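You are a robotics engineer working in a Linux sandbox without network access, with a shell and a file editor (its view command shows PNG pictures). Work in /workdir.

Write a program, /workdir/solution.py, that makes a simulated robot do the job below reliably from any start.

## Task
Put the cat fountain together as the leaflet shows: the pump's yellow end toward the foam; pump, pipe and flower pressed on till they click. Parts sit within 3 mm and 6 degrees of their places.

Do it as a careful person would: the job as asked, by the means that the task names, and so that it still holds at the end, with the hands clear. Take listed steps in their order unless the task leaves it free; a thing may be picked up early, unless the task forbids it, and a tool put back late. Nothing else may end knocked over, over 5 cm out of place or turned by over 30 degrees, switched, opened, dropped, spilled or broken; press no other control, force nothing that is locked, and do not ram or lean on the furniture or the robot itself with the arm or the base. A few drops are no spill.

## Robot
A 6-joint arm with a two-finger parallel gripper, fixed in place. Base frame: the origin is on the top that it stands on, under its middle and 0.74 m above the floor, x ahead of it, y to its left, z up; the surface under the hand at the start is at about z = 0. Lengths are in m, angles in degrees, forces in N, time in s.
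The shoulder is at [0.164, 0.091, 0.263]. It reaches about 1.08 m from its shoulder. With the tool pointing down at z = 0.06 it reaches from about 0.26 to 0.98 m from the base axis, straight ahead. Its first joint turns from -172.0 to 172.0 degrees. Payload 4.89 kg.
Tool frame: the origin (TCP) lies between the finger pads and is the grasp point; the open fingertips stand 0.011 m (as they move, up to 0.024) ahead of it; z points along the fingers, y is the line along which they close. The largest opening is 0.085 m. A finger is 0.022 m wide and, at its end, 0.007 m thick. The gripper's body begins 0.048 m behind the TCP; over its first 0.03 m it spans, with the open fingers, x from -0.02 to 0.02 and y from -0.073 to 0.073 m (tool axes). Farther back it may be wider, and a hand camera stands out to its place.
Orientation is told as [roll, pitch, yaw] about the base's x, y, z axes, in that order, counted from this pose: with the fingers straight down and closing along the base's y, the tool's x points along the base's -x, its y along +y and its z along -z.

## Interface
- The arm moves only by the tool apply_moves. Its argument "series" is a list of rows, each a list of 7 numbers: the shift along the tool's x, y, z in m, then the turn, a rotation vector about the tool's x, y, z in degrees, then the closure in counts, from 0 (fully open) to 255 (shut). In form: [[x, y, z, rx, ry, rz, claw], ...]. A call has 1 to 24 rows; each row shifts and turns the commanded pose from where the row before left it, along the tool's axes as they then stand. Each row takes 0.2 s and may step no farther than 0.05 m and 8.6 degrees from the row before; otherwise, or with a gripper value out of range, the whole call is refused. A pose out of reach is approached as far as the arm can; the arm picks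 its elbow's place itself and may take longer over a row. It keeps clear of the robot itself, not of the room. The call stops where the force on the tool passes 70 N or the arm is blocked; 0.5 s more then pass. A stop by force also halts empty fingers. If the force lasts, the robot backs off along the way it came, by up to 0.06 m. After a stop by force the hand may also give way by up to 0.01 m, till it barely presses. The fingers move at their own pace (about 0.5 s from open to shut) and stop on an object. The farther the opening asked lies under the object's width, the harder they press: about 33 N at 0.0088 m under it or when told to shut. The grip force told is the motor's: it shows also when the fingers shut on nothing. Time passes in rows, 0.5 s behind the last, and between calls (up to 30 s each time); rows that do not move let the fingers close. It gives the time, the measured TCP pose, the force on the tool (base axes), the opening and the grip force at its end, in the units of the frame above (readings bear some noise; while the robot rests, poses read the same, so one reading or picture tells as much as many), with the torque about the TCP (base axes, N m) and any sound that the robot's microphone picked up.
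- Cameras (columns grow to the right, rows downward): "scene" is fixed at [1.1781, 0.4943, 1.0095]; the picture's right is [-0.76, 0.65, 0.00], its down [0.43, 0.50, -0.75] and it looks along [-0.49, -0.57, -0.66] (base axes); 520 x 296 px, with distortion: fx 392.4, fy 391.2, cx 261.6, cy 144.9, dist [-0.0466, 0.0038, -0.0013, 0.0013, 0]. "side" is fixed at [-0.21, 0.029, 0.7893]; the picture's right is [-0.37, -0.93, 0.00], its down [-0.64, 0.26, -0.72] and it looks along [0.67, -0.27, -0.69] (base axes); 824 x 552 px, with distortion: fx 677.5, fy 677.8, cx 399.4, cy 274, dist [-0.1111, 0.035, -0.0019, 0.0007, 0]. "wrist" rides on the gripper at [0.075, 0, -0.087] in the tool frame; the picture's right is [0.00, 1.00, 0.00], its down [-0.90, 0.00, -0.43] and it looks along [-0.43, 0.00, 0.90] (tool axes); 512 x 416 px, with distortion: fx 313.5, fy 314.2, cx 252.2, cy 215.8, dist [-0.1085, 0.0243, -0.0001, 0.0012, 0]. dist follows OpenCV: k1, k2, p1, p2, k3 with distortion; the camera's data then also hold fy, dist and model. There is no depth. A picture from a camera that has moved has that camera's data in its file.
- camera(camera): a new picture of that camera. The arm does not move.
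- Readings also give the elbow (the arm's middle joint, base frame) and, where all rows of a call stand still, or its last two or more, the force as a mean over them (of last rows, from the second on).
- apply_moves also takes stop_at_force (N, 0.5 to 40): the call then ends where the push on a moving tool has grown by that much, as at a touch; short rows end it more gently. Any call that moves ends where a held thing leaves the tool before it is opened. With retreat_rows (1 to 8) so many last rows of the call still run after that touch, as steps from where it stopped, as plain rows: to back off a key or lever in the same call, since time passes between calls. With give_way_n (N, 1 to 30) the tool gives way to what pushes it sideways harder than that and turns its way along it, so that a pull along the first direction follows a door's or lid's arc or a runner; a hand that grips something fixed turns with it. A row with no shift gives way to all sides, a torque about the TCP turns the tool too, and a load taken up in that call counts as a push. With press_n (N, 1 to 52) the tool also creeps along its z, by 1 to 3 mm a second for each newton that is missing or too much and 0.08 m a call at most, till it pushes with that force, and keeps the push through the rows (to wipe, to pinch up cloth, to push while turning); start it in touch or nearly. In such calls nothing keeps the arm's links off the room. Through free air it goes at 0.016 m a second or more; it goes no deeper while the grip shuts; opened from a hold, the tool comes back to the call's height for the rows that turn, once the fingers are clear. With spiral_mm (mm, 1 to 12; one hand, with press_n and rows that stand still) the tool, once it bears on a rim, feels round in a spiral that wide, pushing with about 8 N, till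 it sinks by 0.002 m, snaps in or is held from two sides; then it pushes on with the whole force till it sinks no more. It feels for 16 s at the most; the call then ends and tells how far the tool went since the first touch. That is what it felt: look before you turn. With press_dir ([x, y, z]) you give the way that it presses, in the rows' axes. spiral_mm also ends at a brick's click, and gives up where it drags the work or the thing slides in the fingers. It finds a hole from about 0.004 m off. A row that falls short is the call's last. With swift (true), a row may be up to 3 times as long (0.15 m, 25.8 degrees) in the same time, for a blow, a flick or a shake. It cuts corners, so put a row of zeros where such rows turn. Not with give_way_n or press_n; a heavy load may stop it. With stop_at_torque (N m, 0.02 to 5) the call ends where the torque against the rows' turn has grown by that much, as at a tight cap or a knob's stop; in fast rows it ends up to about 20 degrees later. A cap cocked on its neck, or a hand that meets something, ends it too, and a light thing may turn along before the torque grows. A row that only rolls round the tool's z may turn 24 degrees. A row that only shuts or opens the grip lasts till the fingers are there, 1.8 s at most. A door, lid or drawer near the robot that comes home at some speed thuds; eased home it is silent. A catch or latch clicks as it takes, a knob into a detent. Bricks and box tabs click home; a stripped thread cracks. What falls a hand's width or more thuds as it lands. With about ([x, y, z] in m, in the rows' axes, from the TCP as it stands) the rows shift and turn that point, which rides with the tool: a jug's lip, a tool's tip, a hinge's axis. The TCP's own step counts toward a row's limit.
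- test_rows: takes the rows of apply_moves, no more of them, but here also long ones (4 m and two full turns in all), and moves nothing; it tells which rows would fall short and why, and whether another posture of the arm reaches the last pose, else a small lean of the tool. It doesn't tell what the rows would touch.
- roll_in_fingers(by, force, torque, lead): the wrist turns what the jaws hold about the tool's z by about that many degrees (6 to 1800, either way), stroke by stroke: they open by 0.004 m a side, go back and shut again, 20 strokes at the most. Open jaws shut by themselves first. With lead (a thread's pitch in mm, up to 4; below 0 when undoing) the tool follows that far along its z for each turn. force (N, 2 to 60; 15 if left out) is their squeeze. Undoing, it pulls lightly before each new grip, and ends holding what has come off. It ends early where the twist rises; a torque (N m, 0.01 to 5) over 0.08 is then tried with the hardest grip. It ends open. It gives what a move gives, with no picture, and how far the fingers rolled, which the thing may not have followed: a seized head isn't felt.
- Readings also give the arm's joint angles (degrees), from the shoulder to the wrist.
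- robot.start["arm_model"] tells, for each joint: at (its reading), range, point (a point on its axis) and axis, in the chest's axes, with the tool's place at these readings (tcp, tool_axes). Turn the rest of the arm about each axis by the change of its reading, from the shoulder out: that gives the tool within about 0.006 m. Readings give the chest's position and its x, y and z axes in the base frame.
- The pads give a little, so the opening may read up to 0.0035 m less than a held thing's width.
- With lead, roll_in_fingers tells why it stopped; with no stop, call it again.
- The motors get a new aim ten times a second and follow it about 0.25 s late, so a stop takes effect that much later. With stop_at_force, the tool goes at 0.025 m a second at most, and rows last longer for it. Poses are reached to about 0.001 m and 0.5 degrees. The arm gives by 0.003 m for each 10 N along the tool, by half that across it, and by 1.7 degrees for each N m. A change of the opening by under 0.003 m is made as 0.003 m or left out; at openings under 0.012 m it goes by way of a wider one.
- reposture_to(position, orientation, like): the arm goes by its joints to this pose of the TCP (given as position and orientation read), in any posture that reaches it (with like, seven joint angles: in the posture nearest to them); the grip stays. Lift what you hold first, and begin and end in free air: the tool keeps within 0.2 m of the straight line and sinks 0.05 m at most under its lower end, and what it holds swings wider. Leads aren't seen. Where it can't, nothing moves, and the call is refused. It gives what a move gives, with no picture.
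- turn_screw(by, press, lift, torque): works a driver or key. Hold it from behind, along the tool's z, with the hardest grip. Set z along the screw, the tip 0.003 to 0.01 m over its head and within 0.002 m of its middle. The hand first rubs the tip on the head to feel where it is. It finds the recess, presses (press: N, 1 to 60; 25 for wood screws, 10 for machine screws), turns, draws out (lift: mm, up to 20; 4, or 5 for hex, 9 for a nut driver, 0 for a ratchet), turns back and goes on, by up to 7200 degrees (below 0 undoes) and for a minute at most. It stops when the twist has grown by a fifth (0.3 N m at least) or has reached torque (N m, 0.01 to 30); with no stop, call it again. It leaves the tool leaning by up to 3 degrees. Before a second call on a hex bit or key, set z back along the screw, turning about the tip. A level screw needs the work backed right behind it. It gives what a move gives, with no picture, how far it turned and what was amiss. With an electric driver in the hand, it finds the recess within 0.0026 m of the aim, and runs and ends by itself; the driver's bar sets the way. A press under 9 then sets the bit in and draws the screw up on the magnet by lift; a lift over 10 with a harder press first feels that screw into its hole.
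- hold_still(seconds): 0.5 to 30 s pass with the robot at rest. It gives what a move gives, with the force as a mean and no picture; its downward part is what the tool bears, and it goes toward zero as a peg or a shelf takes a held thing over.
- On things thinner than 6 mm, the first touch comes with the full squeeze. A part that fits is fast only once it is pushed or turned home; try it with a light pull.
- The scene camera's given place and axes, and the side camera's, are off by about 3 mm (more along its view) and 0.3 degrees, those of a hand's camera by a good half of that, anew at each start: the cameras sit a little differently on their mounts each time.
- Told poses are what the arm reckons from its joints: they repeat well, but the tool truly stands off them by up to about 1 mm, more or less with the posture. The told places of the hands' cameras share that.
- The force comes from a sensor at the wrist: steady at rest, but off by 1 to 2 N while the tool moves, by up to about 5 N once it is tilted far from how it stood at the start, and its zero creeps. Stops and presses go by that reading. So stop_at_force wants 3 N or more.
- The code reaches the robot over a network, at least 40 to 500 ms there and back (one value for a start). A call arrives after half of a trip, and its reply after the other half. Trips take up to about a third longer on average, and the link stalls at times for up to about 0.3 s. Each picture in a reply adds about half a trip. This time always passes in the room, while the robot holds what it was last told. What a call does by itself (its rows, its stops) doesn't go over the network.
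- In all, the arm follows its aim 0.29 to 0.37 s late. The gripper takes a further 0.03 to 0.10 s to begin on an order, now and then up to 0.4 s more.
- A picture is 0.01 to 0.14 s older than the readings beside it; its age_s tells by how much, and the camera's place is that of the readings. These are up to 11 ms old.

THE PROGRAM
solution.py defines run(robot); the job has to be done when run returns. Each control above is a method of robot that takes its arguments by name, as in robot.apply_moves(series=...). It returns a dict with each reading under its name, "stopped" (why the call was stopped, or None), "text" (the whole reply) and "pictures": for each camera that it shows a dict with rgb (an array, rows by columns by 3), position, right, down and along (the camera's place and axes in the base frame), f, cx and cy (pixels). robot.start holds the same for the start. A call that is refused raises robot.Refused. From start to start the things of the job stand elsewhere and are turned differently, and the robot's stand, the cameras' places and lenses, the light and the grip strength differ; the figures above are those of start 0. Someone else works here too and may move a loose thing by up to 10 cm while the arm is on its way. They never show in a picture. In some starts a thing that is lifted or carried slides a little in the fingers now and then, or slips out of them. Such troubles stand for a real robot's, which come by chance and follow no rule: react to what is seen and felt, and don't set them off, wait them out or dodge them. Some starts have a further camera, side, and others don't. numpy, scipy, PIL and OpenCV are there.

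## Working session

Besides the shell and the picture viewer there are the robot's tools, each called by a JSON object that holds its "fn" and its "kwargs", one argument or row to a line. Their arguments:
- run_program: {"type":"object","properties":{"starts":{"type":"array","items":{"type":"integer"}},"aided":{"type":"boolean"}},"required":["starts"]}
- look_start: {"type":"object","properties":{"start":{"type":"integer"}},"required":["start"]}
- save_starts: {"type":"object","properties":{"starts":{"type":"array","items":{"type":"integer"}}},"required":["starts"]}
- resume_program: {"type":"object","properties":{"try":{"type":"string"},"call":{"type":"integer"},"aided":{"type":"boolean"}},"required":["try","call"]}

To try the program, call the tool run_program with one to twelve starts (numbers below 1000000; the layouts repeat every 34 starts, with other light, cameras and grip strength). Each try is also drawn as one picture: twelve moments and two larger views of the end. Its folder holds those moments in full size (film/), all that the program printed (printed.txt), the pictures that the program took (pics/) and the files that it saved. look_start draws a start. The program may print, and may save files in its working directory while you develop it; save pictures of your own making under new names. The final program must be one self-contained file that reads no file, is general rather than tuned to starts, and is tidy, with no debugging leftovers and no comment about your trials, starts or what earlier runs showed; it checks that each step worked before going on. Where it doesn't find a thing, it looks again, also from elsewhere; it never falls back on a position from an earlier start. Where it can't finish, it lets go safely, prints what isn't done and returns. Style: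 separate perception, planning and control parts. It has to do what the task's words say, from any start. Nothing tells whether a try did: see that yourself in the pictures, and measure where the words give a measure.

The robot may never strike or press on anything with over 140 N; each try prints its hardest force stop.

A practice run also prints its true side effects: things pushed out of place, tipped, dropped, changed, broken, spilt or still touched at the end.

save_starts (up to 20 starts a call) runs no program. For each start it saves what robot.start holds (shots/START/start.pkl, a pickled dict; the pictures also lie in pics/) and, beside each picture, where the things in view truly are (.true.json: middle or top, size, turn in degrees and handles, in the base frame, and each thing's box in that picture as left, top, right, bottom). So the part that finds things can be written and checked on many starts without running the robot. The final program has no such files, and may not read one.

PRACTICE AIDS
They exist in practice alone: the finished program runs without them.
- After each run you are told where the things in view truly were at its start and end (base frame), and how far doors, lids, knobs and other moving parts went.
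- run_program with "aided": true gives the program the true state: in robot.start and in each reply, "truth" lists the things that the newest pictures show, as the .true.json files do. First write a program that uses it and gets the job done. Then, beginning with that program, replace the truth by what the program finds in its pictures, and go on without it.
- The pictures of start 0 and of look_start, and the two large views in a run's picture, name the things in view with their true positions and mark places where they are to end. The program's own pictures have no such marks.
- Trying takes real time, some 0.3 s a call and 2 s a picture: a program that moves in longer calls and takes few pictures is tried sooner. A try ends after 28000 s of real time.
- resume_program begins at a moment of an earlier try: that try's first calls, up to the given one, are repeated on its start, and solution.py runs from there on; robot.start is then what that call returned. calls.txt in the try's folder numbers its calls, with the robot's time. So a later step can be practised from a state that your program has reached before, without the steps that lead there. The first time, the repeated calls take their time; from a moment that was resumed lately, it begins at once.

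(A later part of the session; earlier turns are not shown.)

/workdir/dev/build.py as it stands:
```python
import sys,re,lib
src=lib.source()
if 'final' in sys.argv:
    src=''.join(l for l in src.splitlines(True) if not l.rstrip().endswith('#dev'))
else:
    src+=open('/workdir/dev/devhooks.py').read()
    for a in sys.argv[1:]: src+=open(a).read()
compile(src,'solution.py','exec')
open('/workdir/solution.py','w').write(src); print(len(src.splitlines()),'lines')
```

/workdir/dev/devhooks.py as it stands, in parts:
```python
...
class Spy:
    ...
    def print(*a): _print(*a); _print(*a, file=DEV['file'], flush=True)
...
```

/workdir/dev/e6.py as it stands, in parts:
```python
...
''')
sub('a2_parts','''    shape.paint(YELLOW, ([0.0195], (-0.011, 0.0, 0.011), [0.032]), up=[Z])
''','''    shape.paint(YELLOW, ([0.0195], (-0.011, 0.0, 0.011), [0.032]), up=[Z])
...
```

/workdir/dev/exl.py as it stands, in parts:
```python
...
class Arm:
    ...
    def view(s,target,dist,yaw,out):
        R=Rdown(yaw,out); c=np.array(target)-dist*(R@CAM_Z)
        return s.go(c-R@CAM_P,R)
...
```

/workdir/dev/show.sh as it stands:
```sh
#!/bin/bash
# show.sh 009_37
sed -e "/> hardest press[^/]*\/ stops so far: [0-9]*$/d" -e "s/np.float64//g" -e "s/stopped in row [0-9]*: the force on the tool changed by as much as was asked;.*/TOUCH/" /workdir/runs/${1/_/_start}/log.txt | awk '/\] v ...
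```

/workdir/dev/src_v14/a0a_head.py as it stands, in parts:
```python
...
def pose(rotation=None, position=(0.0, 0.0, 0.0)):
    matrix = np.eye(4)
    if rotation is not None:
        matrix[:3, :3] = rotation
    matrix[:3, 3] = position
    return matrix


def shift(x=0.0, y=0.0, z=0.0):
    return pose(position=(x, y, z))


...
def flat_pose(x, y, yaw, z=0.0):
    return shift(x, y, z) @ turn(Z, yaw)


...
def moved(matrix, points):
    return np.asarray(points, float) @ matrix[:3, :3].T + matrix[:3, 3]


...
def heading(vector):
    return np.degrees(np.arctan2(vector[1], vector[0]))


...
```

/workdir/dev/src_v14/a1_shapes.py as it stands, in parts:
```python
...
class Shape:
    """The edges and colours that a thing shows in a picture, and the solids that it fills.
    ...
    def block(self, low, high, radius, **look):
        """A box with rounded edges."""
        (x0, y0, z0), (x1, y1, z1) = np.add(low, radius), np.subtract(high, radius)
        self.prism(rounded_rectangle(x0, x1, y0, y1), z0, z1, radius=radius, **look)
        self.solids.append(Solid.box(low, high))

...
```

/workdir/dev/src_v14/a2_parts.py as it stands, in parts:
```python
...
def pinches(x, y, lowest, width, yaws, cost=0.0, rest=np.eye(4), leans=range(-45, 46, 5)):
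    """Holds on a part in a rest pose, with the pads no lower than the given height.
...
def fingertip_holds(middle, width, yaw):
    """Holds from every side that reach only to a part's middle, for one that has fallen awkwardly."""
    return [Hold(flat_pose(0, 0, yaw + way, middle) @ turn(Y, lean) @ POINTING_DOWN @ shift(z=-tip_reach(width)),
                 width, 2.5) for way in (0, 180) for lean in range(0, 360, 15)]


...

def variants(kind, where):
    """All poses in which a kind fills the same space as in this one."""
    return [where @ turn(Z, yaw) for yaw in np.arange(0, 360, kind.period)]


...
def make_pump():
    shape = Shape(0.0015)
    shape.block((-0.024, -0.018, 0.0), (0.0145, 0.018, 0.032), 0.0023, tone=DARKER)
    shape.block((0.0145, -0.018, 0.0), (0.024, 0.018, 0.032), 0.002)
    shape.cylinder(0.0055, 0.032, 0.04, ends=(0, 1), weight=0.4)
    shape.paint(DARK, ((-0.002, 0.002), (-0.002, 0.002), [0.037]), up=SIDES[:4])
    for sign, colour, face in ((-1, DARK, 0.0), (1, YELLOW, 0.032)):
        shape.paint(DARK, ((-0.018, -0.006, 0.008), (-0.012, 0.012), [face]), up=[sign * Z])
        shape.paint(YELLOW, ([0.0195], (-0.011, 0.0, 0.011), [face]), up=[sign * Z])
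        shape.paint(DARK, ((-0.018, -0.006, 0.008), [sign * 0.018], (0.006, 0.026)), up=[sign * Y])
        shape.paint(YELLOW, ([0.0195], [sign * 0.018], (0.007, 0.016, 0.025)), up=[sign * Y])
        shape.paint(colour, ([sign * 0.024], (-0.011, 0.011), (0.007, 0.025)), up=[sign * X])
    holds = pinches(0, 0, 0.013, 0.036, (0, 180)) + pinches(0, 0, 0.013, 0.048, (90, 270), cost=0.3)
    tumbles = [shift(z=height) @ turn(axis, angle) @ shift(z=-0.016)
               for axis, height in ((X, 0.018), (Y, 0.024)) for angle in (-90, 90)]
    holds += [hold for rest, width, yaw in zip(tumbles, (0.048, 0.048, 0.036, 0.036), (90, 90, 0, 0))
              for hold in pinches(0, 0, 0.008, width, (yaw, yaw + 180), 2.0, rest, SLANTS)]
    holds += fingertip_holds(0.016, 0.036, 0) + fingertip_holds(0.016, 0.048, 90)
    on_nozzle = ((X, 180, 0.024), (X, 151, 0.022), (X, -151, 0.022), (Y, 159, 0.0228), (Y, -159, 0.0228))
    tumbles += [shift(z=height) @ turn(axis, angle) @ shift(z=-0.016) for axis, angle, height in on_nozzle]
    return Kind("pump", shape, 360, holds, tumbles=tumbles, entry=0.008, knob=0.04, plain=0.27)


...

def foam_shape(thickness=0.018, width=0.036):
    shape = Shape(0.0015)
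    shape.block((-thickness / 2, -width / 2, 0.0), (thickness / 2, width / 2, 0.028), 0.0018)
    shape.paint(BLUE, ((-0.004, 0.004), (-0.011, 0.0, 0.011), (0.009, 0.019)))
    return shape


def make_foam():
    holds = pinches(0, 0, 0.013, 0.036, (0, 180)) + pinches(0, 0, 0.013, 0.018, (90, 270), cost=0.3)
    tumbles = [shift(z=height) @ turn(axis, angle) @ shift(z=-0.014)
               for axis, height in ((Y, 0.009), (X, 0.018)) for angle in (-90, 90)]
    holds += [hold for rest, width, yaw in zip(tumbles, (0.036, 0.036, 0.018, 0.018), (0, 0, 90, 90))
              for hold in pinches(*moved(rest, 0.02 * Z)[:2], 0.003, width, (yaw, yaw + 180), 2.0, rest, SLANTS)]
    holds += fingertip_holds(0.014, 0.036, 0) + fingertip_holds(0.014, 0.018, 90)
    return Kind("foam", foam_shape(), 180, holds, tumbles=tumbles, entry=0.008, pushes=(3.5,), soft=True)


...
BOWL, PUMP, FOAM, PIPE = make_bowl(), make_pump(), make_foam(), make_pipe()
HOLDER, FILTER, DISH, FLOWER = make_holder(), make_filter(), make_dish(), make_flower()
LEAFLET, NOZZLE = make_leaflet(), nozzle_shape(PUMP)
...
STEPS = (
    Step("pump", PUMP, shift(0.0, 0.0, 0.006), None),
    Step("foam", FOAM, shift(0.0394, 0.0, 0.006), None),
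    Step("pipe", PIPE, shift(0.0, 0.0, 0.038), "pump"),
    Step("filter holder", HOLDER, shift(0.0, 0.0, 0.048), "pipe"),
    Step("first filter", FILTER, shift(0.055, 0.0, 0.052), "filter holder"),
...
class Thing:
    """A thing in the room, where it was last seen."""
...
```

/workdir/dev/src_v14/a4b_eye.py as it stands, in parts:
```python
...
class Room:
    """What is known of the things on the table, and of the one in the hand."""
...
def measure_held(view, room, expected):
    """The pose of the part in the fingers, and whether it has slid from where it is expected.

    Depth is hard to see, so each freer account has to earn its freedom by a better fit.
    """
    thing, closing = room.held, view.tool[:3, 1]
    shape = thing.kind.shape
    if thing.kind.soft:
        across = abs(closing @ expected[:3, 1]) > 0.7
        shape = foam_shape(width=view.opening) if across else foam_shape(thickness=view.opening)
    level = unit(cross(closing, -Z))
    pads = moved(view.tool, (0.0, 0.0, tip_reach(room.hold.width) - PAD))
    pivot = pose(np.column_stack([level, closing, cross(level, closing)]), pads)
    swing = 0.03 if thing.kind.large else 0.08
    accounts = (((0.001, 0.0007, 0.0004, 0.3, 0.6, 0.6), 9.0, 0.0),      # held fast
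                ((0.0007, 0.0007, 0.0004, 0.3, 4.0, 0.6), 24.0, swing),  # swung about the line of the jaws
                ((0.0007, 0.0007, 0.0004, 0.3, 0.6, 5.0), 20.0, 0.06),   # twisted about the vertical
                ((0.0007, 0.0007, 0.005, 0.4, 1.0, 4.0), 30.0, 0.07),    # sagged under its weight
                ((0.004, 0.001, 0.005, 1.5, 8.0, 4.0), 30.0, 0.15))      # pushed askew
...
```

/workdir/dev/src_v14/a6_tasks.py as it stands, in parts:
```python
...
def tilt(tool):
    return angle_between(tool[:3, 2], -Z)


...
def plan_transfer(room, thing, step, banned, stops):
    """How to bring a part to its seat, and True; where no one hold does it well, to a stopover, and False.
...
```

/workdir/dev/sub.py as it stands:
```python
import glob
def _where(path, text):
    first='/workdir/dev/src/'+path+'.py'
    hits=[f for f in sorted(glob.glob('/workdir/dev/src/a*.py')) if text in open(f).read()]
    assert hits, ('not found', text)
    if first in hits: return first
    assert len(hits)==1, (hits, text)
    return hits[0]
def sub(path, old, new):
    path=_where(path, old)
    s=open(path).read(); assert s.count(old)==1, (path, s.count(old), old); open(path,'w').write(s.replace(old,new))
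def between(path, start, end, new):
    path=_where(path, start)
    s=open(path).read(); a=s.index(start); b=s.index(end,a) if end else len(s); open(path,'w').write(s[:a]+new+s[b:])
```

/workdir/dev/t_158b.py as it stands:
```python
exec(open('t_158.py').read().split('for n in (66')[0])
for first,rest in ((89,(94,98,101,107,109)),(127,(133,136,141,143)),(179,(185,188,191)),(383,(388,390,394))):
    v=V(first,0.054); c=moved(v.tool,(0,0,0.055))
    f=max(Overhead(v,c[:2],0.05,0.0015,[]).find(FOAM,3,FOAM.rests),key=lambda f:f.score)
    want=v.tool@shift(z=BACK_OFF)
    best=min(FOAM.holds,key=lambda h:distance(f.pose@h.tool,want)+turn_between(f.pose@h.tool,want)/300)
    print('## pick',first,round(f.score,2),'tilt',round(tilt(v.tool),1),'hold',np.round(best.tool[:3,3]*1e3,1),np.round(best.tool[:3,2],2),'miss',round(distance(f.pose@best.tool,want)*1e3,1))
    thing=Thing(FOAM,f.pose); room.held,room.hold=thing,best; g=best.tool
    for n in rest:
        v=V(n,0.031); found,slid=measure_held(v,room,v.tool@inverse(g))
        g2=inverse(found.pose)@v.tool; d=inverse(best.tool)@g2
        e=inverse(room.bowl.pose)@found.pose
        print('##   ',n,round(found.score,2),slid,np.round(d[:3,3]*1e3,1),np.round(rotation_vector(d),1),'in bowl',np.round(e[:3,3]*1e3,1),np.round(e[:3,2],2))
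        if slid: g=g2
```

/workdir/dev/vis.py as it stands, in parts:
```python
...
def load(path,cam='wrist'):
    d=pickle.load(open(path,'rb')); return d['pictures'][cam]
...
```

View /workdir/dev/a.png

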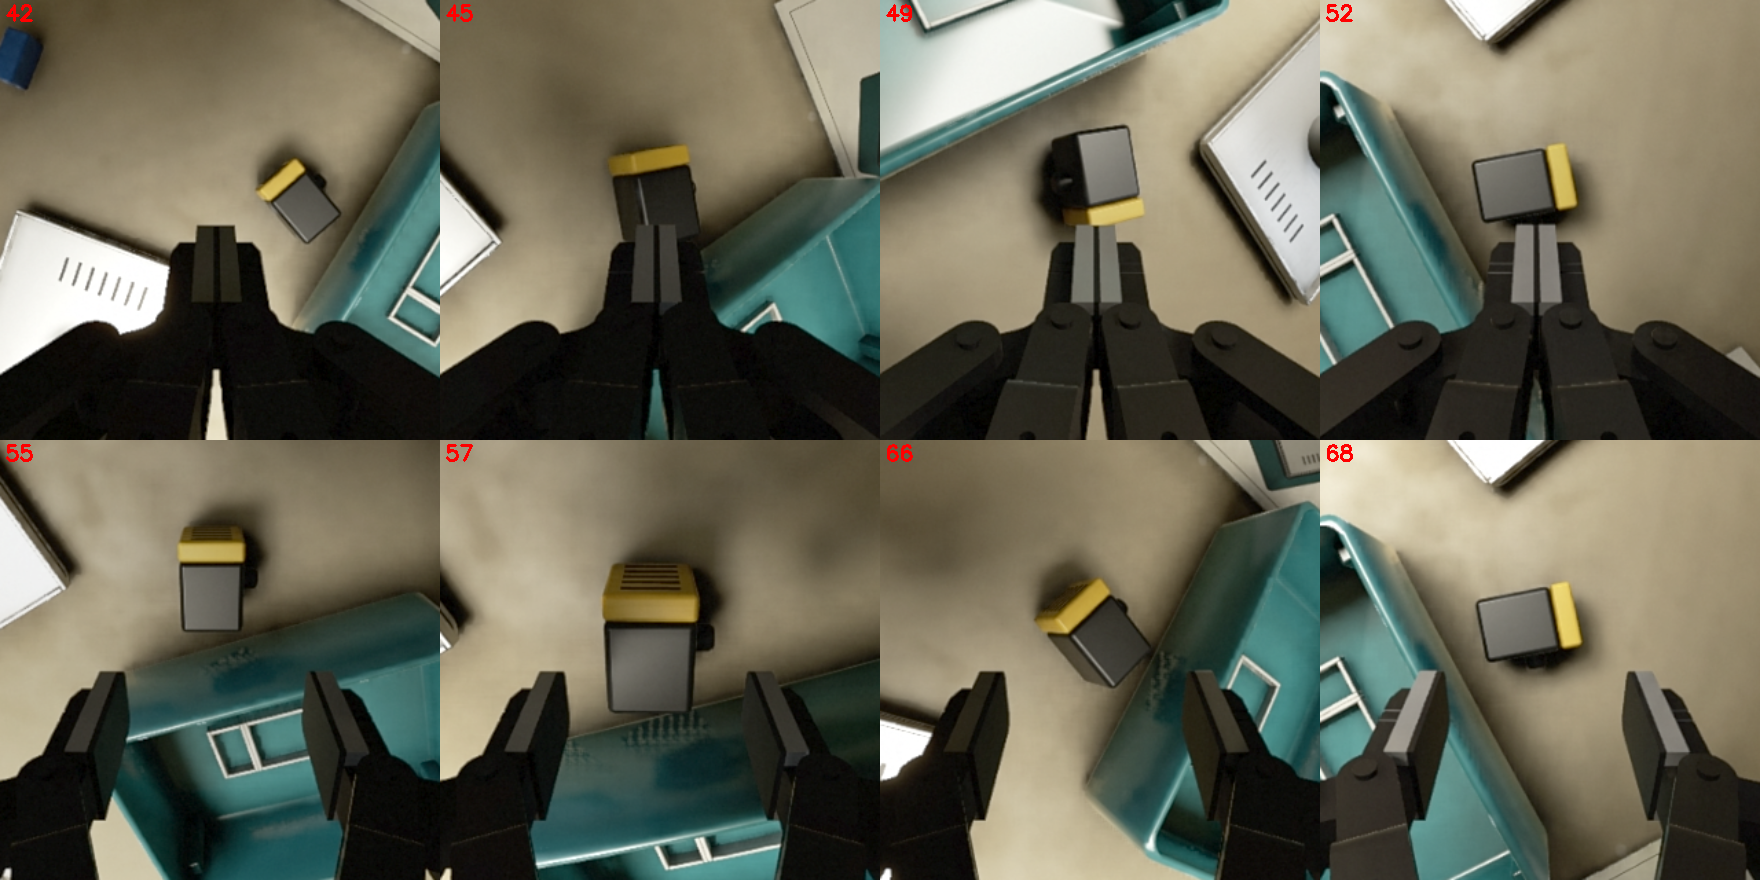

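```bash
cd /workdir/dev; grep -n "^def pinches" -A16 src/a2_parts.py; grep -n "def block" -A12 src/a1_shapes.py; python3 - <<'E'
from sub import *
sub('a2_parts', '''    holds += fingertip_holds(0.016, 0.036, 0) + fingertip_holds(0.016, 0.048, 90)
''', '''    holds += fingertip_holds(0.016, 0.036, 0) + fingertip_holds(0.016, 0.048, 90) + lengthwise_holds(tumbles, 0.04)
'''.replace('lengthwise_holds','foot_to_top_holds'))
sub('a2_parts', '''    holds += fingertip_holds(0.014, 0.036, 0) + fingertip_holds(0.014, 0.018, 90)
''', '''    holds += fingertip_holds(0.014, 0.036, 0) + fingertip_holds(0.014, 0.018, 90) + foot_to_top_holds(tumbles, 0.028)
''')
sub('a2_parts', '''def foam_shape(thickness=0.018, width=0.036):
    shape = Shape(0.0015)
    shape.block((-thickness / 2, -width / 2, 0.0), (thickness / 2, width / 2, 0.028), 0.0018)
''', '''def foam_shape(squeezed_axis=None, opening=0.0):
    half = np.where(np.arange(3) == squeezed_axis, opening, (0.018, 0.036, 0.028)) / 2
    shape = Shape(0.0015)
    shape.block(0.014 * Z - half, 0.014 * Z + half, 0.0018)
''')
sub('a4b_eye', '''    shape = thing.kind.shape
    if thing.kind.soft:
        across = abs(closing @ expected[:3, 1]) > 0.7
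        shape = foam_shape(width=view.opening) if across else foam_shape(thickness=view.opening)
''', '''    squeezed_axis = np.argmax(np.abs(closing @ expected[:3, :3]))
    shape = foam_shape(squeezed_axis, view.opening) if thing.kind.soft else thing.kind.shape
''')
sub('a2_parts', '''def variants(kind, where):
''', '''def foot_to_top_holds(tumbles, height):
    """Holds on a tumbled block that cannot set it upright, but can take it away from a wall."""
    return [hold for rest in tumbles for yaw in [heading(rest[:2, 2]) + 90]
            for hold in pinches(*moved(rest, height / 2 * Z)[:2], 0.005, height, (yaw, yaw + 180), 3.5, rest)]


def variants(kind, where):
''')
E
grep -n "^def heading" -A3 src/*.py; grep -n "^def fingertip_holds" -A10 src/a2_parts.py
cat > t_171b.py <<'E'
from fin import *
import pickle,time
np.set_printoptions(suppress=True,precision=3)
B,P=pickle.load(open('p171.pkl','rb'))
room=Room(Thing(BOWL,B),Thing(LEAFLET,flat_pose(0.662,-0.535,-91))); room.fallen={PUMP}
thing=Thing(PUMP,shift(0.001,-0.0)@P)
room.loose=[thing,Thing(FOAM,flat_pose(0.413,-0.164,-80)),Thing(HOLDER,flat_pose(0.101,-0.661,-91)),Thing(DISH,flat_pose(0.238,-0.309,-170)),Thing(FILTER,flat_pose(0.353,-0.677,-141))]
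for k,h in ((PUMP,0.04),(FOAM,0.028)):
    H=foot_to_top_holds(k.tumbles[:4],h); print('##',k.name,len(H),len(k.holds),{(round(abs(x.tool[2,1]),3),round(x.tool[2,3],4)) for x in H})
t0=time.time(); tr,direct=plan_transfer(room,thing,STEPS[0],[],[]); print('##',time.time()-t0,direct,tr and (tr.cost,tr.hold.width,tr.opening,tilt(thing.pose@tr.hold.tool),tr.target[:3,3],tr.target[:3,2]))
thing.pose=tr.target
t0=time.time(); tr,direct=plan_transfer(room,thing,STEPS[0],[],[tr.target]); print('##',time.time()-t0,direct,tr and (tr.cost,tr.hold.width,tilt(thing.pose@tr.hold.tool),tr.target[:3,3],tr.target[:3,2]))
E
python3 t_171b.py 2>&1 | tail -8; python3 t_158b.py 2>&1 | grep '##\|Error' | sed -n '1,3p;16,20p'; cat resume.py | head -40
```

```text
7:def pinches(x, y, lowest, width, yaws, cost=0.0, rest=np.eye(4), leans=range(-45, 46, 5)):
8-    """Holds on a part in a rest pose, with the pads no lower than the given height.
9-
10-    The jaws close along y turned by each yaw, and the hand leans about that line.
11-    """
12-    holds = []
13-    for yaw, lean in itertools.product(yaws, leans):
14-        height = lowest + PAD * (abs(np.cos(np.radians(lean))) + abs(np.sin(np.radians(lean))))
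15-        tool = flat_pose(x, y, yaw, height) @ turn(Y, lean) @ POINTING_DOWN @ shift(z=PAD - tip_reach(width))
16-        holds.append(Hold(inverse(rest) @ tool, width, cost))
17-    return holds
18-
19-
20-def fingertip_holds(middle, width, yaw):
21-    """Holds from every side that reach only to a part's middle, for one that has fallen awkwardly."""
22-    return [Hold(flat_pose(0, 0, yaw + way, middle) @ turn(Y, lean) @ POINTING_DOWN @ shift(z=-tip_reach(width)),
23-                 width, 2.5) for way in (0, 180) for lean in range(0, 360, 15)]
72:    def block(self, low, high, radius, **look):
73-        """A box with rounded edges."""
74-        (x0, y0, z0), (x1, y1, z1) = np.add(low, radius), np.subtract(high, radius)
75-        self.prism(rounded_rectangle(x0, x1, y0, y1), z0, z1, radius=radius, **look)
76-        self.solids.append(Solid.box(low, high))
77-
78-    def cylinder(self, radius, bottom, top, ends=(1.0, 1.0), crease=0.0, **look):
79-        """A cylinder about z; ends weighs its lower and upper rims, and crease their near halves."""
80-        self.edge((0, 0, bottom), (0, 0, top), radius=radius, **look)
81-        self.edge((0, 0, top), (0, 0, bottom), radius=radius, **look)
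82-        rim = circle(radius)
83-        for a, b in zip(rim, np.roll(rim, -1, axis=0)):
84-            normal = unit(np.r_[a + b, 0.0])
src/a0a_head.py:72:def heading(vector):
src/a0a_head.py-73-    return np.degrees(np.arctan2(vector[1], vector[0]))
src/a0a_head.py-74-
src/a0a_head.py-75-
20:def fingertip_holds(middle, width, yaw):
21-    """Holds from every side that reach only to a part's middle, for one that has fallen awkwardly."""
22-    return [Hold(flat_pose(0, 0, yaw + way, middle) @ turn(Y, lean) @ POINTING_DOWN @ shift(z=-tip_reach(width)),
23-                 width, 2.5) for way in (0, 180) for lean in range(0, 360, 15)]
24-
25-
26-def all_round(holds, period):
27-    """These holds and their twins on a part that is the same after a turn about z."""
28-    return [hold._replace(tool=turn(Z, yaw) @ hold.tool) for hold in holds for yaw in np.arange(0, 360, period)]
29-
30-
## pump 152 396 {(np.float64(1.0), np.float64(0.02))}
## foam 152 396 {(np.float64(1.0), np.float64(0.014))}
## 2.3371291160583496 False (np.float64(3.6205234758004234), 0.04, 0.057999999999999996, np.float64(0.005547123232458664), array([ 0.465, -0.388,  0.018]), array([0., 1., 0.]))
## 2.288933038711548 False (np.float64(3.0952391751633765), 0.048, np.float64(45.00000000000001), array([ 0.465, -0.372,  0.   ]), array([0., 0., 1.]))
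## pick 89 0.45 tilt 0.2 hold [ 0.   0.  36.6] [ 0.  0. -1.] miss 0.8
##    94 0.67 True [-4.  -0.  -4.1] [-0.2 17.  -0.5] in bowl [176.2 -33.7  73.1] [0.1  0.27 0.96]
##    98 0.64 False [-3.7 -0.1 -4.2] [-0.2 17.  -0.5] in bowl [26.8  0.3 93.3] [ 0.38 -0.    0.92]
## pick 383 0.8 tilt 0.1 hold [ 0.   0.  36.6] [ 0.  0. -1.] miss 0.4
##    388 0.58 False [-0.1 -0.  -0.1] [-0.   0.1  0. ] in bowl [-181.2  134.5   76.3] [ 0. -0.  1.]
##    390 0.59 False [ 0.4 -0.   0. ] [ 0.  0. -0.] in bowl [46.5 -0.3 95.9] [ 0. -0.  1.]
##    394 0.57 False [-0.  0. -0.] [-0.   0.1  0. ] in bowl [47.3  1.1 22.9] [ 0. -0.  1.]


# ---- resume shim
_run3 = run
def run(robot):
    class R:
        def __getattr__(s, n): return getattr(robot, n)
    r = R(); r.start = dict(robot.start); pics = {}
    for c in ('scene', 'side', 'wrist'):
        try: pics[c] = robot.camera(camera=c)['pictures'][c]
        except Exception as e: print(c, e)
    r.start['pictures'] = pics
    _run3(r)
_search = Scout.search
def search(self, near, spread, lost=None):
    if not RS:
        RS.append(1); m = Room.missing
        Room.missing = lambda s: [k for k in m(s) if k is not FALLEN]
        _search(self, near, spread); Room.missing = m; self.room.fallen.add(FALLEN)
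    elif len(RS) == 1:
        RS.append(1); _search(self, np.array(NEAR), spread, lost)
    else: _search(self, near, spread, lost)
Scout.search = search
RS = []; FALLEN = PUMP; NEAR = (0.25, 0.25, 0.0); STEPS_ALL = STEPS
_co = Job.carry_out
def co(self, step):
    if step.name == 'foam': raise KeyboardInterrupt
    _co(self, step)
Job.carry_out = co
_run4 = run
def run(robot):
    try: _run4(robot)
    except KeyboardInterrupt: print('END OF TEST')
```

```bash
cd /workdir/dev; python3 - <<'E'
from sub import *
sub('a2_parts', '''    return [hold for rest in tumbles for yaw in [heading(rest[:2, 2]) + 90]
            for hold in pinches(*moved(rest, height / 2 * Z)[:2], 0.005, height, (yaw, yaw + 180), 3.5, rest)]
''', '''    return [hold for rest in tumbles for hold in pinches(*moved(rest, height / 2 * Z)[:2], 0.005, height,
                                                         heading(rest[:2, 2]) + np.array([90, 270]), 3.5, rest)]
''')
E
python3 t_171b.py 2>&1 | tail -4 | cut -c1-150; sed -i 's/NEAR = (0.25, 0.25, 0.0)/NEAR = (0.41, -0.38, 0.0)/' resume.py; python3 build.py resume.py; sed -n 26,38p ../runs/051_start171/calls.txt
```

```text
## pump 152 396 {(np.float64(1.0), np.float64(0.02))}
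## foam 152 396 {(np.float64(1.0), np.float64(0.014))}
## 2.388641595840454 False (np.float64(3.6205234758004234), 0.04, 0.057999999999999996, np.float64(0.005547123232458664), array([ 0.465, -0.388,  0.01
## 2.2350480556488037 False (np.float64(3.0952391751633765), 0.048, np.float64(45.00000000000001), array([ 0.465, -0.372,  0.   ]), array([0., 0., 1.]
2514 lines
26 79.7 s apply_moves
27 79.8 s camera
28 81.4 s apply_moves
29 82.7 s apply_moves
30 84.6 s apply_moves
31 84.7 s camera
32 90.5 s apply_moves
33 90.6 s camera
34 97.0 s apply_moves
35 99.0 s apply_moves
36 99.1 s camera
37 104.0 s apply_moves
38 104.1 s camera
```

{"fn": "resume_program", "kwargs": {
  "try": "051_start171",
  "call": 35,
  "aided": true
}}

```text
start 171: the program ran to its end; ended at 330 s after 100 calls; force stops 0; side effects: none; picture: runs/052_start171/film.png
truly, at the start (base frame, m): fountain bowl middle [0.437, -0.507, 0.035], turned 178.0 degrees; foam strainer middle [0.413, -0.164, 0.014], turned -80.0 degrees; filter holder middle [0.101, -0.661, 0.015], turned -91.0 degrees; carbon filter middle [0.534, -0.888, 0.008], turned -140.0 degrees; carbon filter middle [0.353, -0.677, 0.008], turned -141.0 degrees; drinking dish middle [0.238, -0.309, 0.017], turned -170.0 degrees; fountain pump middle [0.408, -0.349, 0.02], turned 42.0 degrees; riser pipe middle [0.281, -0.882, 0.011], turned 133.0 degrees; flower spout middle [0.247, -0.782, 0.014], turned -85.0 degrees; leaflet middle [0.662, -0.535, 0.133], turned -91.0 degrees
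truly, at the end (base frame, m): fountain bowl middle [0.437, -0.508, 0.035], turned 178.0 degrees; foam strainer middle [0.413, -0.164, 0.014], turned -80.0 degrees; filter holder middle [0.101, -0.661, 0.015], turned -91.0 degrees; carbon filter middle [0.534, -0.888, 0.008], turned -140.0 degrees; carbon filter middle [0.353, -0.677, 0.008], turned -141.0 degrees; drinking dish middle [0.238, -0.309, 0.017], turned -170.0 degrees; fountain pump middle [0.437, -0.508, 0.026], turned 178.0 degrees; riser pipe middle [0.281, -0.882, 0.011], turned 133.0 degrees; flower spout middle [0.247, -0.782, 0.014], turned -85.0 degrees; leaflet middle [0.662, -0.535, 0.133], turned -91.0 degrees
END OF TEST
```

```bash
cd /workdir/dev; python3 build.py final; awk 'length>120' ../solution.py | wc -l; grep -n "#dev\|truth\|open(\|KeyboardInterrupt\|pickle" ../solution.py; cp -r src src_v15; ./show.sh 052_171 | grep -E "PLAN|gripped|held|fallen|CHECK|pump:" | cut -c1-190
```

```text
2406 lines
0
[173] fallen pump [(0.53, 90), (0.47, 0), (0.46, 151), (0.42, 180), (0.4, 180), (0.38, 151), (0.37, 151)] -18.8,6.1,-89 askew 0.54 0.55 1.79
[173] PLAN pump False 3.62 0.07 0.0
[194] gripped 0.04 0.04 40.7
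v14 [196] held pump fast [ 0.05  0.21 -0.04] [-0.    0.56  0.05] [0.7  0.72 0.7  0.72 0.73]
v15 [201] held pump fast [ 0.3   0.27 -0.06] [-0.    0.6   0.22] [0.7  0.74 0.71 0.73 0.75]
[225] fallen pump [(0.59, 90), (0.58, 90), (0.34, 0), (0.33, 180), (0.31, 159), (0.31, 0), (0.3, 180)] -0.1,-19.8,-90 askew 0.6 1.33 2.75
[225] PLAN pump False 3.02 50.01 40.0
[249] gripped 0.05 0.05 40.1
v21 [251] held pump fast [0.12 0.37 0.01] [ 0.    0.13 -0.04] [0.57 0.58 0.57 0.57 0.58]
v22 [258] held pump fast [-0.24  0.18  0.01] [-0.05 -0.01 -0.02] [0.57 0.56 0.57 0.57 0.58]
[282] fallen pump [(0.75, 0), (0.49, 90), (0.42, 180), (0.37, 151), (0.34, 159), (0.33, 159), (0.3, 159)] -0.5,0.3,0 askew 0.76 0.76 1.62
[282] PLAN pump True 0.26 0.03 0.0
[300] gripped 0.04 0.04 40.8
v28 [302] held pump fast [-0.07  0.27  0.13] [-0.01 -0.14  0.06] [0.67 0.7  0.69 0.71 0.7 ]
v29 [310] held pump fast [-0.48  0.29 -0.21] [-0.03 -0.06  0.1 ] [0.65 0.64 0.65 0.7  0.68]
v30 [313] held pump fast [-0.61  0.23 -0.08] [-0.   -0.06  0.11] [0.61 0.61 0.6  0.62 0.61]
[329] CHECK pump [ 1.01 -0.08 -0.  ] [ 0.    0.   -0.07] 0.64 [ 5.24  0.   -1.  ] [  0.19 -10.36  -0.14] 0.71 True
```

{"fn": "run_program", "kwargs": {
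  "starts": [174,175,176,177,178,179,180,181,182,183]
}}

```text
start 174: the program ran to its end; ended at 359 s after 206 calls; force stops 0; side effects: none; picture: runs/053_start174/film.png
truly, at the start (base frame, m): fountain bowl middle [0.532, -0.185, 0.035], turned -4.0 degrees; foam strainer middle [0.724, -0.192, 0.014], turned -13.0 degrees; filter holder middle [0.304, -0.272, 0.015], turned -76.0 degrees; carbon filter middle [0.452, -0.514, 0.008], turned 82.0 degrees; carbon filter middle [0.271, -0.457, 0.008], turned -114.0 degrees; drinking dish middle [0.632, -0.385, 0.017], turned 7.0 degrees; fountain pump middle [0.935, -0.352, 0.02], turned -112.0 degrees; riser pipe middle [0.16, -0.265, 0.011], turned -105.0 degrees; flower spout middle [0.161, -0.529, 0.014], turned 104.0 degrees; long oak board middle [-0.02, -0.42, 0.008], turned 179.0 degrees
truly, at the end (base frame, m): fountain bowl middle [0.532, -0.185, 0.035], turned -4.0 degrees; foam strainer middle [0.571, -0.189, 0.02], turned 176.0 degrees; filter holder middle [0.533, -0.186, 0.063], turned -4.0 degrees; carbon filter middle [0.587, -0.19, 0.06], turned 176.0 degrees; carbon filter middle [0.478, -0.182, 0.06], turned 176.0 degrees; drinking dish middle [0.532, -0.186, 0.081], turned -4.0 degrees; fountain pump middle [0.532, -0.185, 0.026], turned -5.0 degrees; riser pipe middle [0.532, -0.185, 0.076], turned 143.0 degrees; flower spout middle [0.532, -0.185, 0.118], turned 176.0 degrees
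The fountain is put together.

start 175: the program ran to its end; ended at 406 s after 227 calls; force stops 0; side effects: none; picture: runs/053_start175/film.png
truly, at the start (base frame, m): fountain bowl middle [0.147, 0.562, 0.035], turned 28.0 degrees; foam strainer middle [0.343, 0.911, 0.014], turned -75.0 degrees; filter holder middle [0.299, 0.224, 0.015], turned -75.0 degrees; carbon filter middle [0.467, 0.352, 0.008], turned 11.0 degrees; carbon filter middle [0.478, 0.164, 0.008], turned 71.0 degrees; drinking dish middle [0.406, 0.648, 0.017], turned 120.0 degrees; fountain pump middle [0.264, 0.846, 0.02], turned 56.0 degrees; riser pipe middle [0.127, 0.231, 0.011], turned 74.0 degrees; flower spout middle [0.375, 0.059, 0.014], turned -155.0 degrees; leaflet middle [0.657, 0.467, 0.133], turned -91.0 degrees
truly, at the end (base frame, m): fountain bowl middle [0.146, 0.562, 0.035], turned 28.0 degrees; foam strainer middle [0.182, 0.581, 0.02], turned 29.0 degrees; filter holder middle [0.147, 0.562, 0.063], turned 28.0 degrees; carbon filter middle [0.195, 0.589, 0.06], turned 29.0 degrees; carbon filter middle [0.099, 0.536, 0.06], turned -151.0 degrees; drinking dish middle [0.147, 0.563, 0.081], turned -151.0 degrees; fountain pump middle [0.146, 0.562, 0.026], turned 29.0 degrees; riser pipe middle [0.146, 0.562, 0.076], turned -105.0 degrees; flower spout middle [0.146, 0.562, 0.118], turned -92.0 degrees
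pump: the part has slipped on the way
then: the part has left the fingers
The fountain is put together.

start 176: the program ran to its end; ended at 456 s after 253 calls; force stops 0; side effects: none; picture: runs/053_start176/film.png
truly, at the start (base frame, m): fountain bowl middle [0.65, -0.112, 0.035], turned 87.0 degrees; foam strainer middle [0.79, -0.171, 0.014], turned 46.0 degrees; filter holder middle [0.265, -0.245, 0.015], turned 177.0 degrees; carbon filter middle [0.495, -0.234, 0.008], turned -180.0 degrees; carbon filter middle [0.439, -0.399, 0.008], turned 45.0 degrees; drinking dish middle [0.88, -0.451, 0.017], turned 112.0 degrees; fountain pump middle [0.846, -0.283, 0.02], turned 154.0 degrees; riser pipe middle [0.476, -0.141, 0.011], turned -5.0 degrees; flower spout middle [0.1, -0.312, 0.014], turned -100.0 degrees; leaflet middle [0.54, -0.596, 0.133], turned -179.0 degrees
truly, at the end (base frame, m): fountain bowl middle [0.65, -0.112, 0.035], turned 87.0 degrees; foam strainer middle [0.652, -0.073, 0.02], turned 87.0 degrees; filter holder middle [0.65, -0.112, 0.063], turned -93.0 degrees; carbon filter middle [0.653, -0.058, 0.06], turned -93.0 degrees; carbon filter middle [0.648, -0.167, 0.06], turned 88.0 degrees; drinking dish middle [0.649, -0.112, 0.081], turned 87.0 degrees; fountain pump middle [0.65, -0.112, 0.026], turned 87.0 degrees; riser pipe middle [0.65, -0.112, 0.076], turned -116.0 degrees; flower spout middle [0.65, -0.112, 0.118], turned -33.0 degrees
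pipe: the part has been moved
pipe: the part has been moved
second filter: the part has slipped on the way
then: the part has left the fingers
The fountain is put together.

start 177: the program ran to its end; ended at 558 s after 305 calls; force stops 0; side effects: none; picture: runs/053_start177/film.png
truly, at the start (base frame, m): fountain bowl middle [0.563, -0.2, 0.035], turned -180.0 degrees; foam strainer middle [0.696, -0.258, 0.014], turned -31.0 degrees; filter holder middle [0.31, -0.226, 0.015], turned 91.0 degrees; carbon filter middle [0.45, -0.39, 0.008], turned -76.0 degrees; carbon filter middle [0.186, -0.433, 0.008], turned 99.0 degrees; drinking dish middle [0.717, -0.377, 0.017], turned 4.0 degrees; fountain pump middle [0.9, -0.2, 0.02], turned -35.0 degrees; riser pipe middle [0.313, -0.531, 0.011], turned -167.0 degrees; flower spout middle [0.16, -0.286, 0.014], turned -166.0 degrees; long oak board middle [-0.02, -0.37, 0.008], turned 179.0 degrees
truly, at the end (base frame, m): fountain bowl middle [0.563, -0.2, 0.035], turned -180.0 degrees; foam strainer middle [0.524, -0.2, 0.02], turned 0.0 degrees; filter holder middle [0.563, -0.2, 0.063], turned -180.0 degrees; carbon filter middle [0.509, -0.201, 0.06], turned 0.0 degrees; carbon filter middle [0.619, -0.201, 0.06], turned -180.0 degrees; drinking dish middle [0.563, -0.2, 0.081], turned 0.0 degrees; fountain pump middle [0.563, -0.2, 0.026], turned -180.0 degrees; riser pipe middle [0.563, -0.2, 0.076], turned 104.0 degrees; flower spout middle [0.563, -0.2, 0.118], turned -60.0 degrees; leaflet middle [0.583, -0.625, 0.133], turned 179.0 degrees
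first filter: the part has slipped on the way
then: the part has left the fingers
first filter: the part has slipped on the way
then: the part has left the fingers
second filter: the part has slipped on the way
then: the part has left the fingers
second filter: the part has slipped on the way
then: the part has left the fingers
The fountain is put together.

start 178: the program ran to its end; ended at 460 s after 255 calls; force stops 0; side effects: none; picture: runs/053_start178/film.png
truly, at the start (base frame, m): fountain bowl middle [0.44, -0.139, 0.035], turned 63.0 degrees; foam strainer middle [0.382, 0.313, 0.014], turned 169.0 degrees; filter holder middle [0.595, -0.323, 0.015], turned -37.0 degrees; carbon filter middle [0.657, -0.086, 0.008], turned 140.0 degrees; carbon filter middle [0.895, -0.287, 0.008], turned 158.0 degrees; drinking dish middle [0.39, 0.117, 0.017], turned -145.0 degrees; fountain pump middle [0.485, 0.316, 0.02], turned -79.0 degrees; riser pipe middle [0.725, -0.186, 0.011], turned -61.0 degrees; flower spout middle [0.891, -0.088, 0.014], turned 75.0 degrees
truly, at the end (base frame, m): fountain bowl middle [0.477, -0.082, 0.035], turned 62.0 degrees; foam strainer middle [0.495, -0.047, 0.02], turned 63.0 degrees; filter holder middle [0.477, -0.082, 0.063], turned 62.0 degrees; carbon filter middle [0.502, -0.033, 0.06], turned 63.0 degrees; carbon filter middle [0.451, -0.131, 0.06], turned -118.0 degrees; drinking dish middle [0.476, -0.083, 0.081], turned -118.0 degrees; fountain pump middle [0.477, -0.082, 0.026], turned 63.0 degrees; riser pipe middle [0.477, -0.082, 0.076], turned 125.0 degrees; flower spout middle [0.477, -0.082, 0.118], turned 63.0 degrees; leaflet middle [0.759, 0.165, 0.133], turned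 -52.0 degrees
second filter: the part has slipped on the way
then: the part has left the fingers
second filter: the part has slipped on the way
then: the part has left the fingers
dish: the part has slipped on the way
then: the part has left the fingers
The fountain is put together.

start 179: the program ran to its end; ended at 398 s after 216 calls; force stops 0; side effects: none; picture: runs/053_start179/film.png
truly, at the start (base frame, m): fountain bowl middle [0.567, -0.265, 0.035], turned -90.0 degrees; foam strainer middle [0.825, -0.194, 0.014], turned 177.0 degrees; filter holder middle [0.333, -0.201, 0.015], turned -60.0 degrees; carbon filter middle [0.31, -0.396, 0.008], turned 132.0 degrees; carbon filter middle [0.228, -0.516, 0.008], turned 58.0 degrees; drinking dish middle [0.787, -0.47, 0.017], turned -106.0 degrees; fountain pump middle [0.595, -0.454, 0.02], turned -102.0 degrees; riser pipe middle [0.126, -0.341, 0.011], turned -37.0 degrees; flower spout middle [0.43, -0.397, 0.014], turned -148.0 degrees; leaflet middle [0.459, -0.692, 0.133], turned 179.0 degrees; long oak board middle [-0.07, -0.42, 0.008], turned 179.0 degrees
truly, at the end (base frame, m): fountain bowl middle [0.567, -0.264, 0.035], turned -90.0 degrees; foam strainer middle [0.567, -0.304, 0.02], turned -90.0 degrees; filter holder middle [0.568, -0.265, 0.063], turned -90.0 degrees; carbon filter middle [0.568, -0.32, 0.06], turned 90.0 degrees; carbon filter middle [0.567, -0.211, 0.06], turned 90.0 degrees; drinking dish middle [0.567, -0.264, 0.081], turned -90.0 degrees; fountain pump middle [0.567, -0.264, 0.026], turned -90.0 degrees; riser pipe middle [0.567, -0.264, 0.076], turned 165.0 degrees; flower spout middle [0.567, -0.264, 0.118], turned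 -150.0 degrees
The fountain is put together.

start 180: the program ran to its end; ended at 528 s after 285 calls; force stops 0; side effects: none; picture: runs/053_start180/film.png
truly, at the start (base frame, m): fountain bowl middle [0.354, 0.042, 0.035], turned -45.0 degrees; foam strainer middle [0.311, 0.336, 0.014], turned 100.0 degrees; filter holder middle [0.486, -0.183, 0.015], turned 46.0 degrees; carbon filter middle [0.497, 0.201, 0.008], turned 41.0 degrees; carbon filter middle [0.755, -0.106, 0.008], turned -69.0 degrees; drinking dish middle [0.183, 0.199, 0.017], turned -63.0 degrees; fountain pump middle [0.128, 0.377, 0.02], turned 146.0 degrees; riser pipe middle [0.593, -0.071, 0.011], turned 178.0 degrees; flower spout middle [0.604, 0.071, 0.014], turned -71.0 degrees
truly, at the end (base frame, m): fountain bowl middle [0.354, 0.043, 0.035], turned -45.0 degrees; foam strainer middle [0.381, 0.014, 0.02], turned 135.0 degrees; filter holder middle [0.354, 0.043, 0.063], turned 135.0 degrees; carbon filter middle [0.394, 0.004, 0.06], turned -45.0 degrees; carbon filter middle [0.315, 0.082, 0.06], turned -45.0 degrees; drinking dish middle [0.353, 0.043, 0.081], turned -45.0 degrees; fountain pump middle [0.354, 0.043, 0.026], turned -45.0 degrees; riser pipe middle [0.354, 0.043, 0.076], turned 172.0 degrees; flower spout middle [0.354, 0.043, 0.118], turned -105.0 degrees; leaflet middle [0.586, 0.364, 0.133], turned -46.0 degrees
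pump: the part has been moved
pipe: the part has slipped on the way
then: the part has left the fingers
The fountain is put together.

start 181: the program ran to its end; ended at 369 s after 208 calls; force stops 0; side effects: none; picture: runs/053_start181/film.png
truly, at the start (base frame, m): fountain bowl middle [0.612, -0.243, 0.035], turned 90.0 degrees; foam strainer middle [0.71, -0.466, 0.014], turned 132.0 degrees; filter holder middle [0.396, -0.144, 0.015], turned 93.0 degrees; carbon filter middle [0.414, -0.402, 0.008], turned 43.0 degrees; carbon filter middle [0.183, -0.363, 0.008], turned 175.0 degrees; drinking dish middle [0.906, -0.507, 0.017], turned 87.0 degrees; fountain pump middle [0.77, -0.28, 0.02], turned 176.0 degrees; riser pipe middle [0.301, -0.478, 0.011], turned -23.0 degrees; flower spout middle [0.298, -0.354, 0.014], turned -129.0 degrees
truly, at the end (base frame, m): fountain bowl middle [0.612, -0.243, 0.035], turned 90.0 degrees; foam strainer middle [0.613, -0.203, 0.02], turned 90.0 degrees; filter holder middle [0.613, -0.242, 0.063], turned 90.0 degrees; carbon filter middle [0.613, -0.188, 0.06], turned 91.0 degrees; carbon filter middle [0.613, -0.297, 0.06], turned -89.0 degrees; drinking dish middle [0.613, -0.242, 0.081], turned 90.0 degrees; fountain pump middle [0.612, -0.243, 0.026], turned 90.0 degrees; riser pipe middle [0.612, -0.243, 0.076], turned 167.0 degrees; flower spout middle [0.612, -0.243, 0.118], turned -89.0 degrees
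The fountain is put together.

start 182: the program ran to its end; ended at 413 s after 246 calls; force stops 0; side effects: none; picture: runs/053_start182/film.png
truly, at the start (base frame, m): fountain bowl middle [0.537, -0.154, 0.035], turned 2.0 degrees; foam strainer middle [0.789, -0.26, 0.014], turned 128.0 degrees; filter holder middle [0.245, -0.254, 0.015], turned 158.0 degrees; carbon filter middle [0.419, -0.439, 0.008], turned 35.0 degrees; carbon filter middle [0.141, -0.488, 0.008], turned -106.0 degrees; drinking dish middle [0.649, -0.394, 0.017], turned 5.0 degrees; fountain pump middle [0.715, -0.271, 0.02], turned 175.0 degrees; riser pipe middle [0.147, -0.393, 0.011], turned -164.0 degrees; flower spout middle [0.491, -0.325, 0.014], turned -97.0 degrees
truly, at the end (base frame, m): fountain bowl middle [0.537, -0.154, 0.035], turned 2.0 degrees; foam strainer middle [0.577, -0.152, 0.02], turned 2.0 degrees; filter holder middle [0.537, -0.154, 0.063], turned -178.0 degrees; carbon filter middle [0.592, -0.152, 0.06], turned 2.0 degrees; carbon filter middle [0.482, -0.156, 0.06], turned 2.0 degrees; drinking dish middle [0.538, -0.154, 0.081], turned 2.0 degrees; fountain pump middle [0.537, -0.154, 0.026], turned 2.0 degrees; riser pipe middle [0.537, -0.154, 0.076], turned -170.0 degrees; flower spout middle [0.537, -0.154, 0.118], turned -57.0 degrees
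second filter: the part has slipped on the way
then: the part has left the fingers
The fountain is put together.

start 183: the program ran to its end; ended at 426 s after 210 calls; force stops 0; side effects: none; picture: runs/053_start183/film.png
truly, at the start (base frame, m): fountain bowl middle [0.413, 0.066, 0.035], turned 3.0 degrees; foam strainer middle [0.165, 0.252, 0.014], turned 32.0 degrees; filter holder middle [0.717, 0.144, 0.015], turned 11.0 degrees; carbon filter middle [0.61, 0.456, 0.008], turned 48.0 degrees; carbon filter middle [0.847, 0.4, 0.008], turned 7.0 degrees; drinking dish middle [0.33, 0.28, 0.017], turned -3.0 degrees; fountain pump middle [0.135, 0.612, 0.02], turned 0.0 degrees; riser pipe middle [0.68, 0.266, 0.011], turned -177.0 degrees; flower spout middle [0.502, 0.358, 0.014], turned -143.0 degrees
truly, at the end (base frame, m): fountain bowl middle [0.413, 0.066, 0.035], turned 3.0 degrees; foam strainer middle [0.452, 0.068, 0.02], turned -177.0 degrees; filter holder middle [0.413, 0.066, 0.063], turned 3.0 degrees; carbon filter middle [0.468, 0.069, 0.06], turned 3.0 degrees; carbon filter middle [0.359, 0.063, 0.06], turned 3.0 degrees; drinking dish middle [0.414, 0.065, 0.081], turned 3.0 degrees; fountain pump middle [0.413, 0.066, 0.026], turned 4.0 degrees; riser pipe middle [0.413, 0.066, 0.076], turned -44.0 degrees; flower spout middle [0.413, 0.066, 0.118], turned -177.0 degrees
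The fountain is put together.
```

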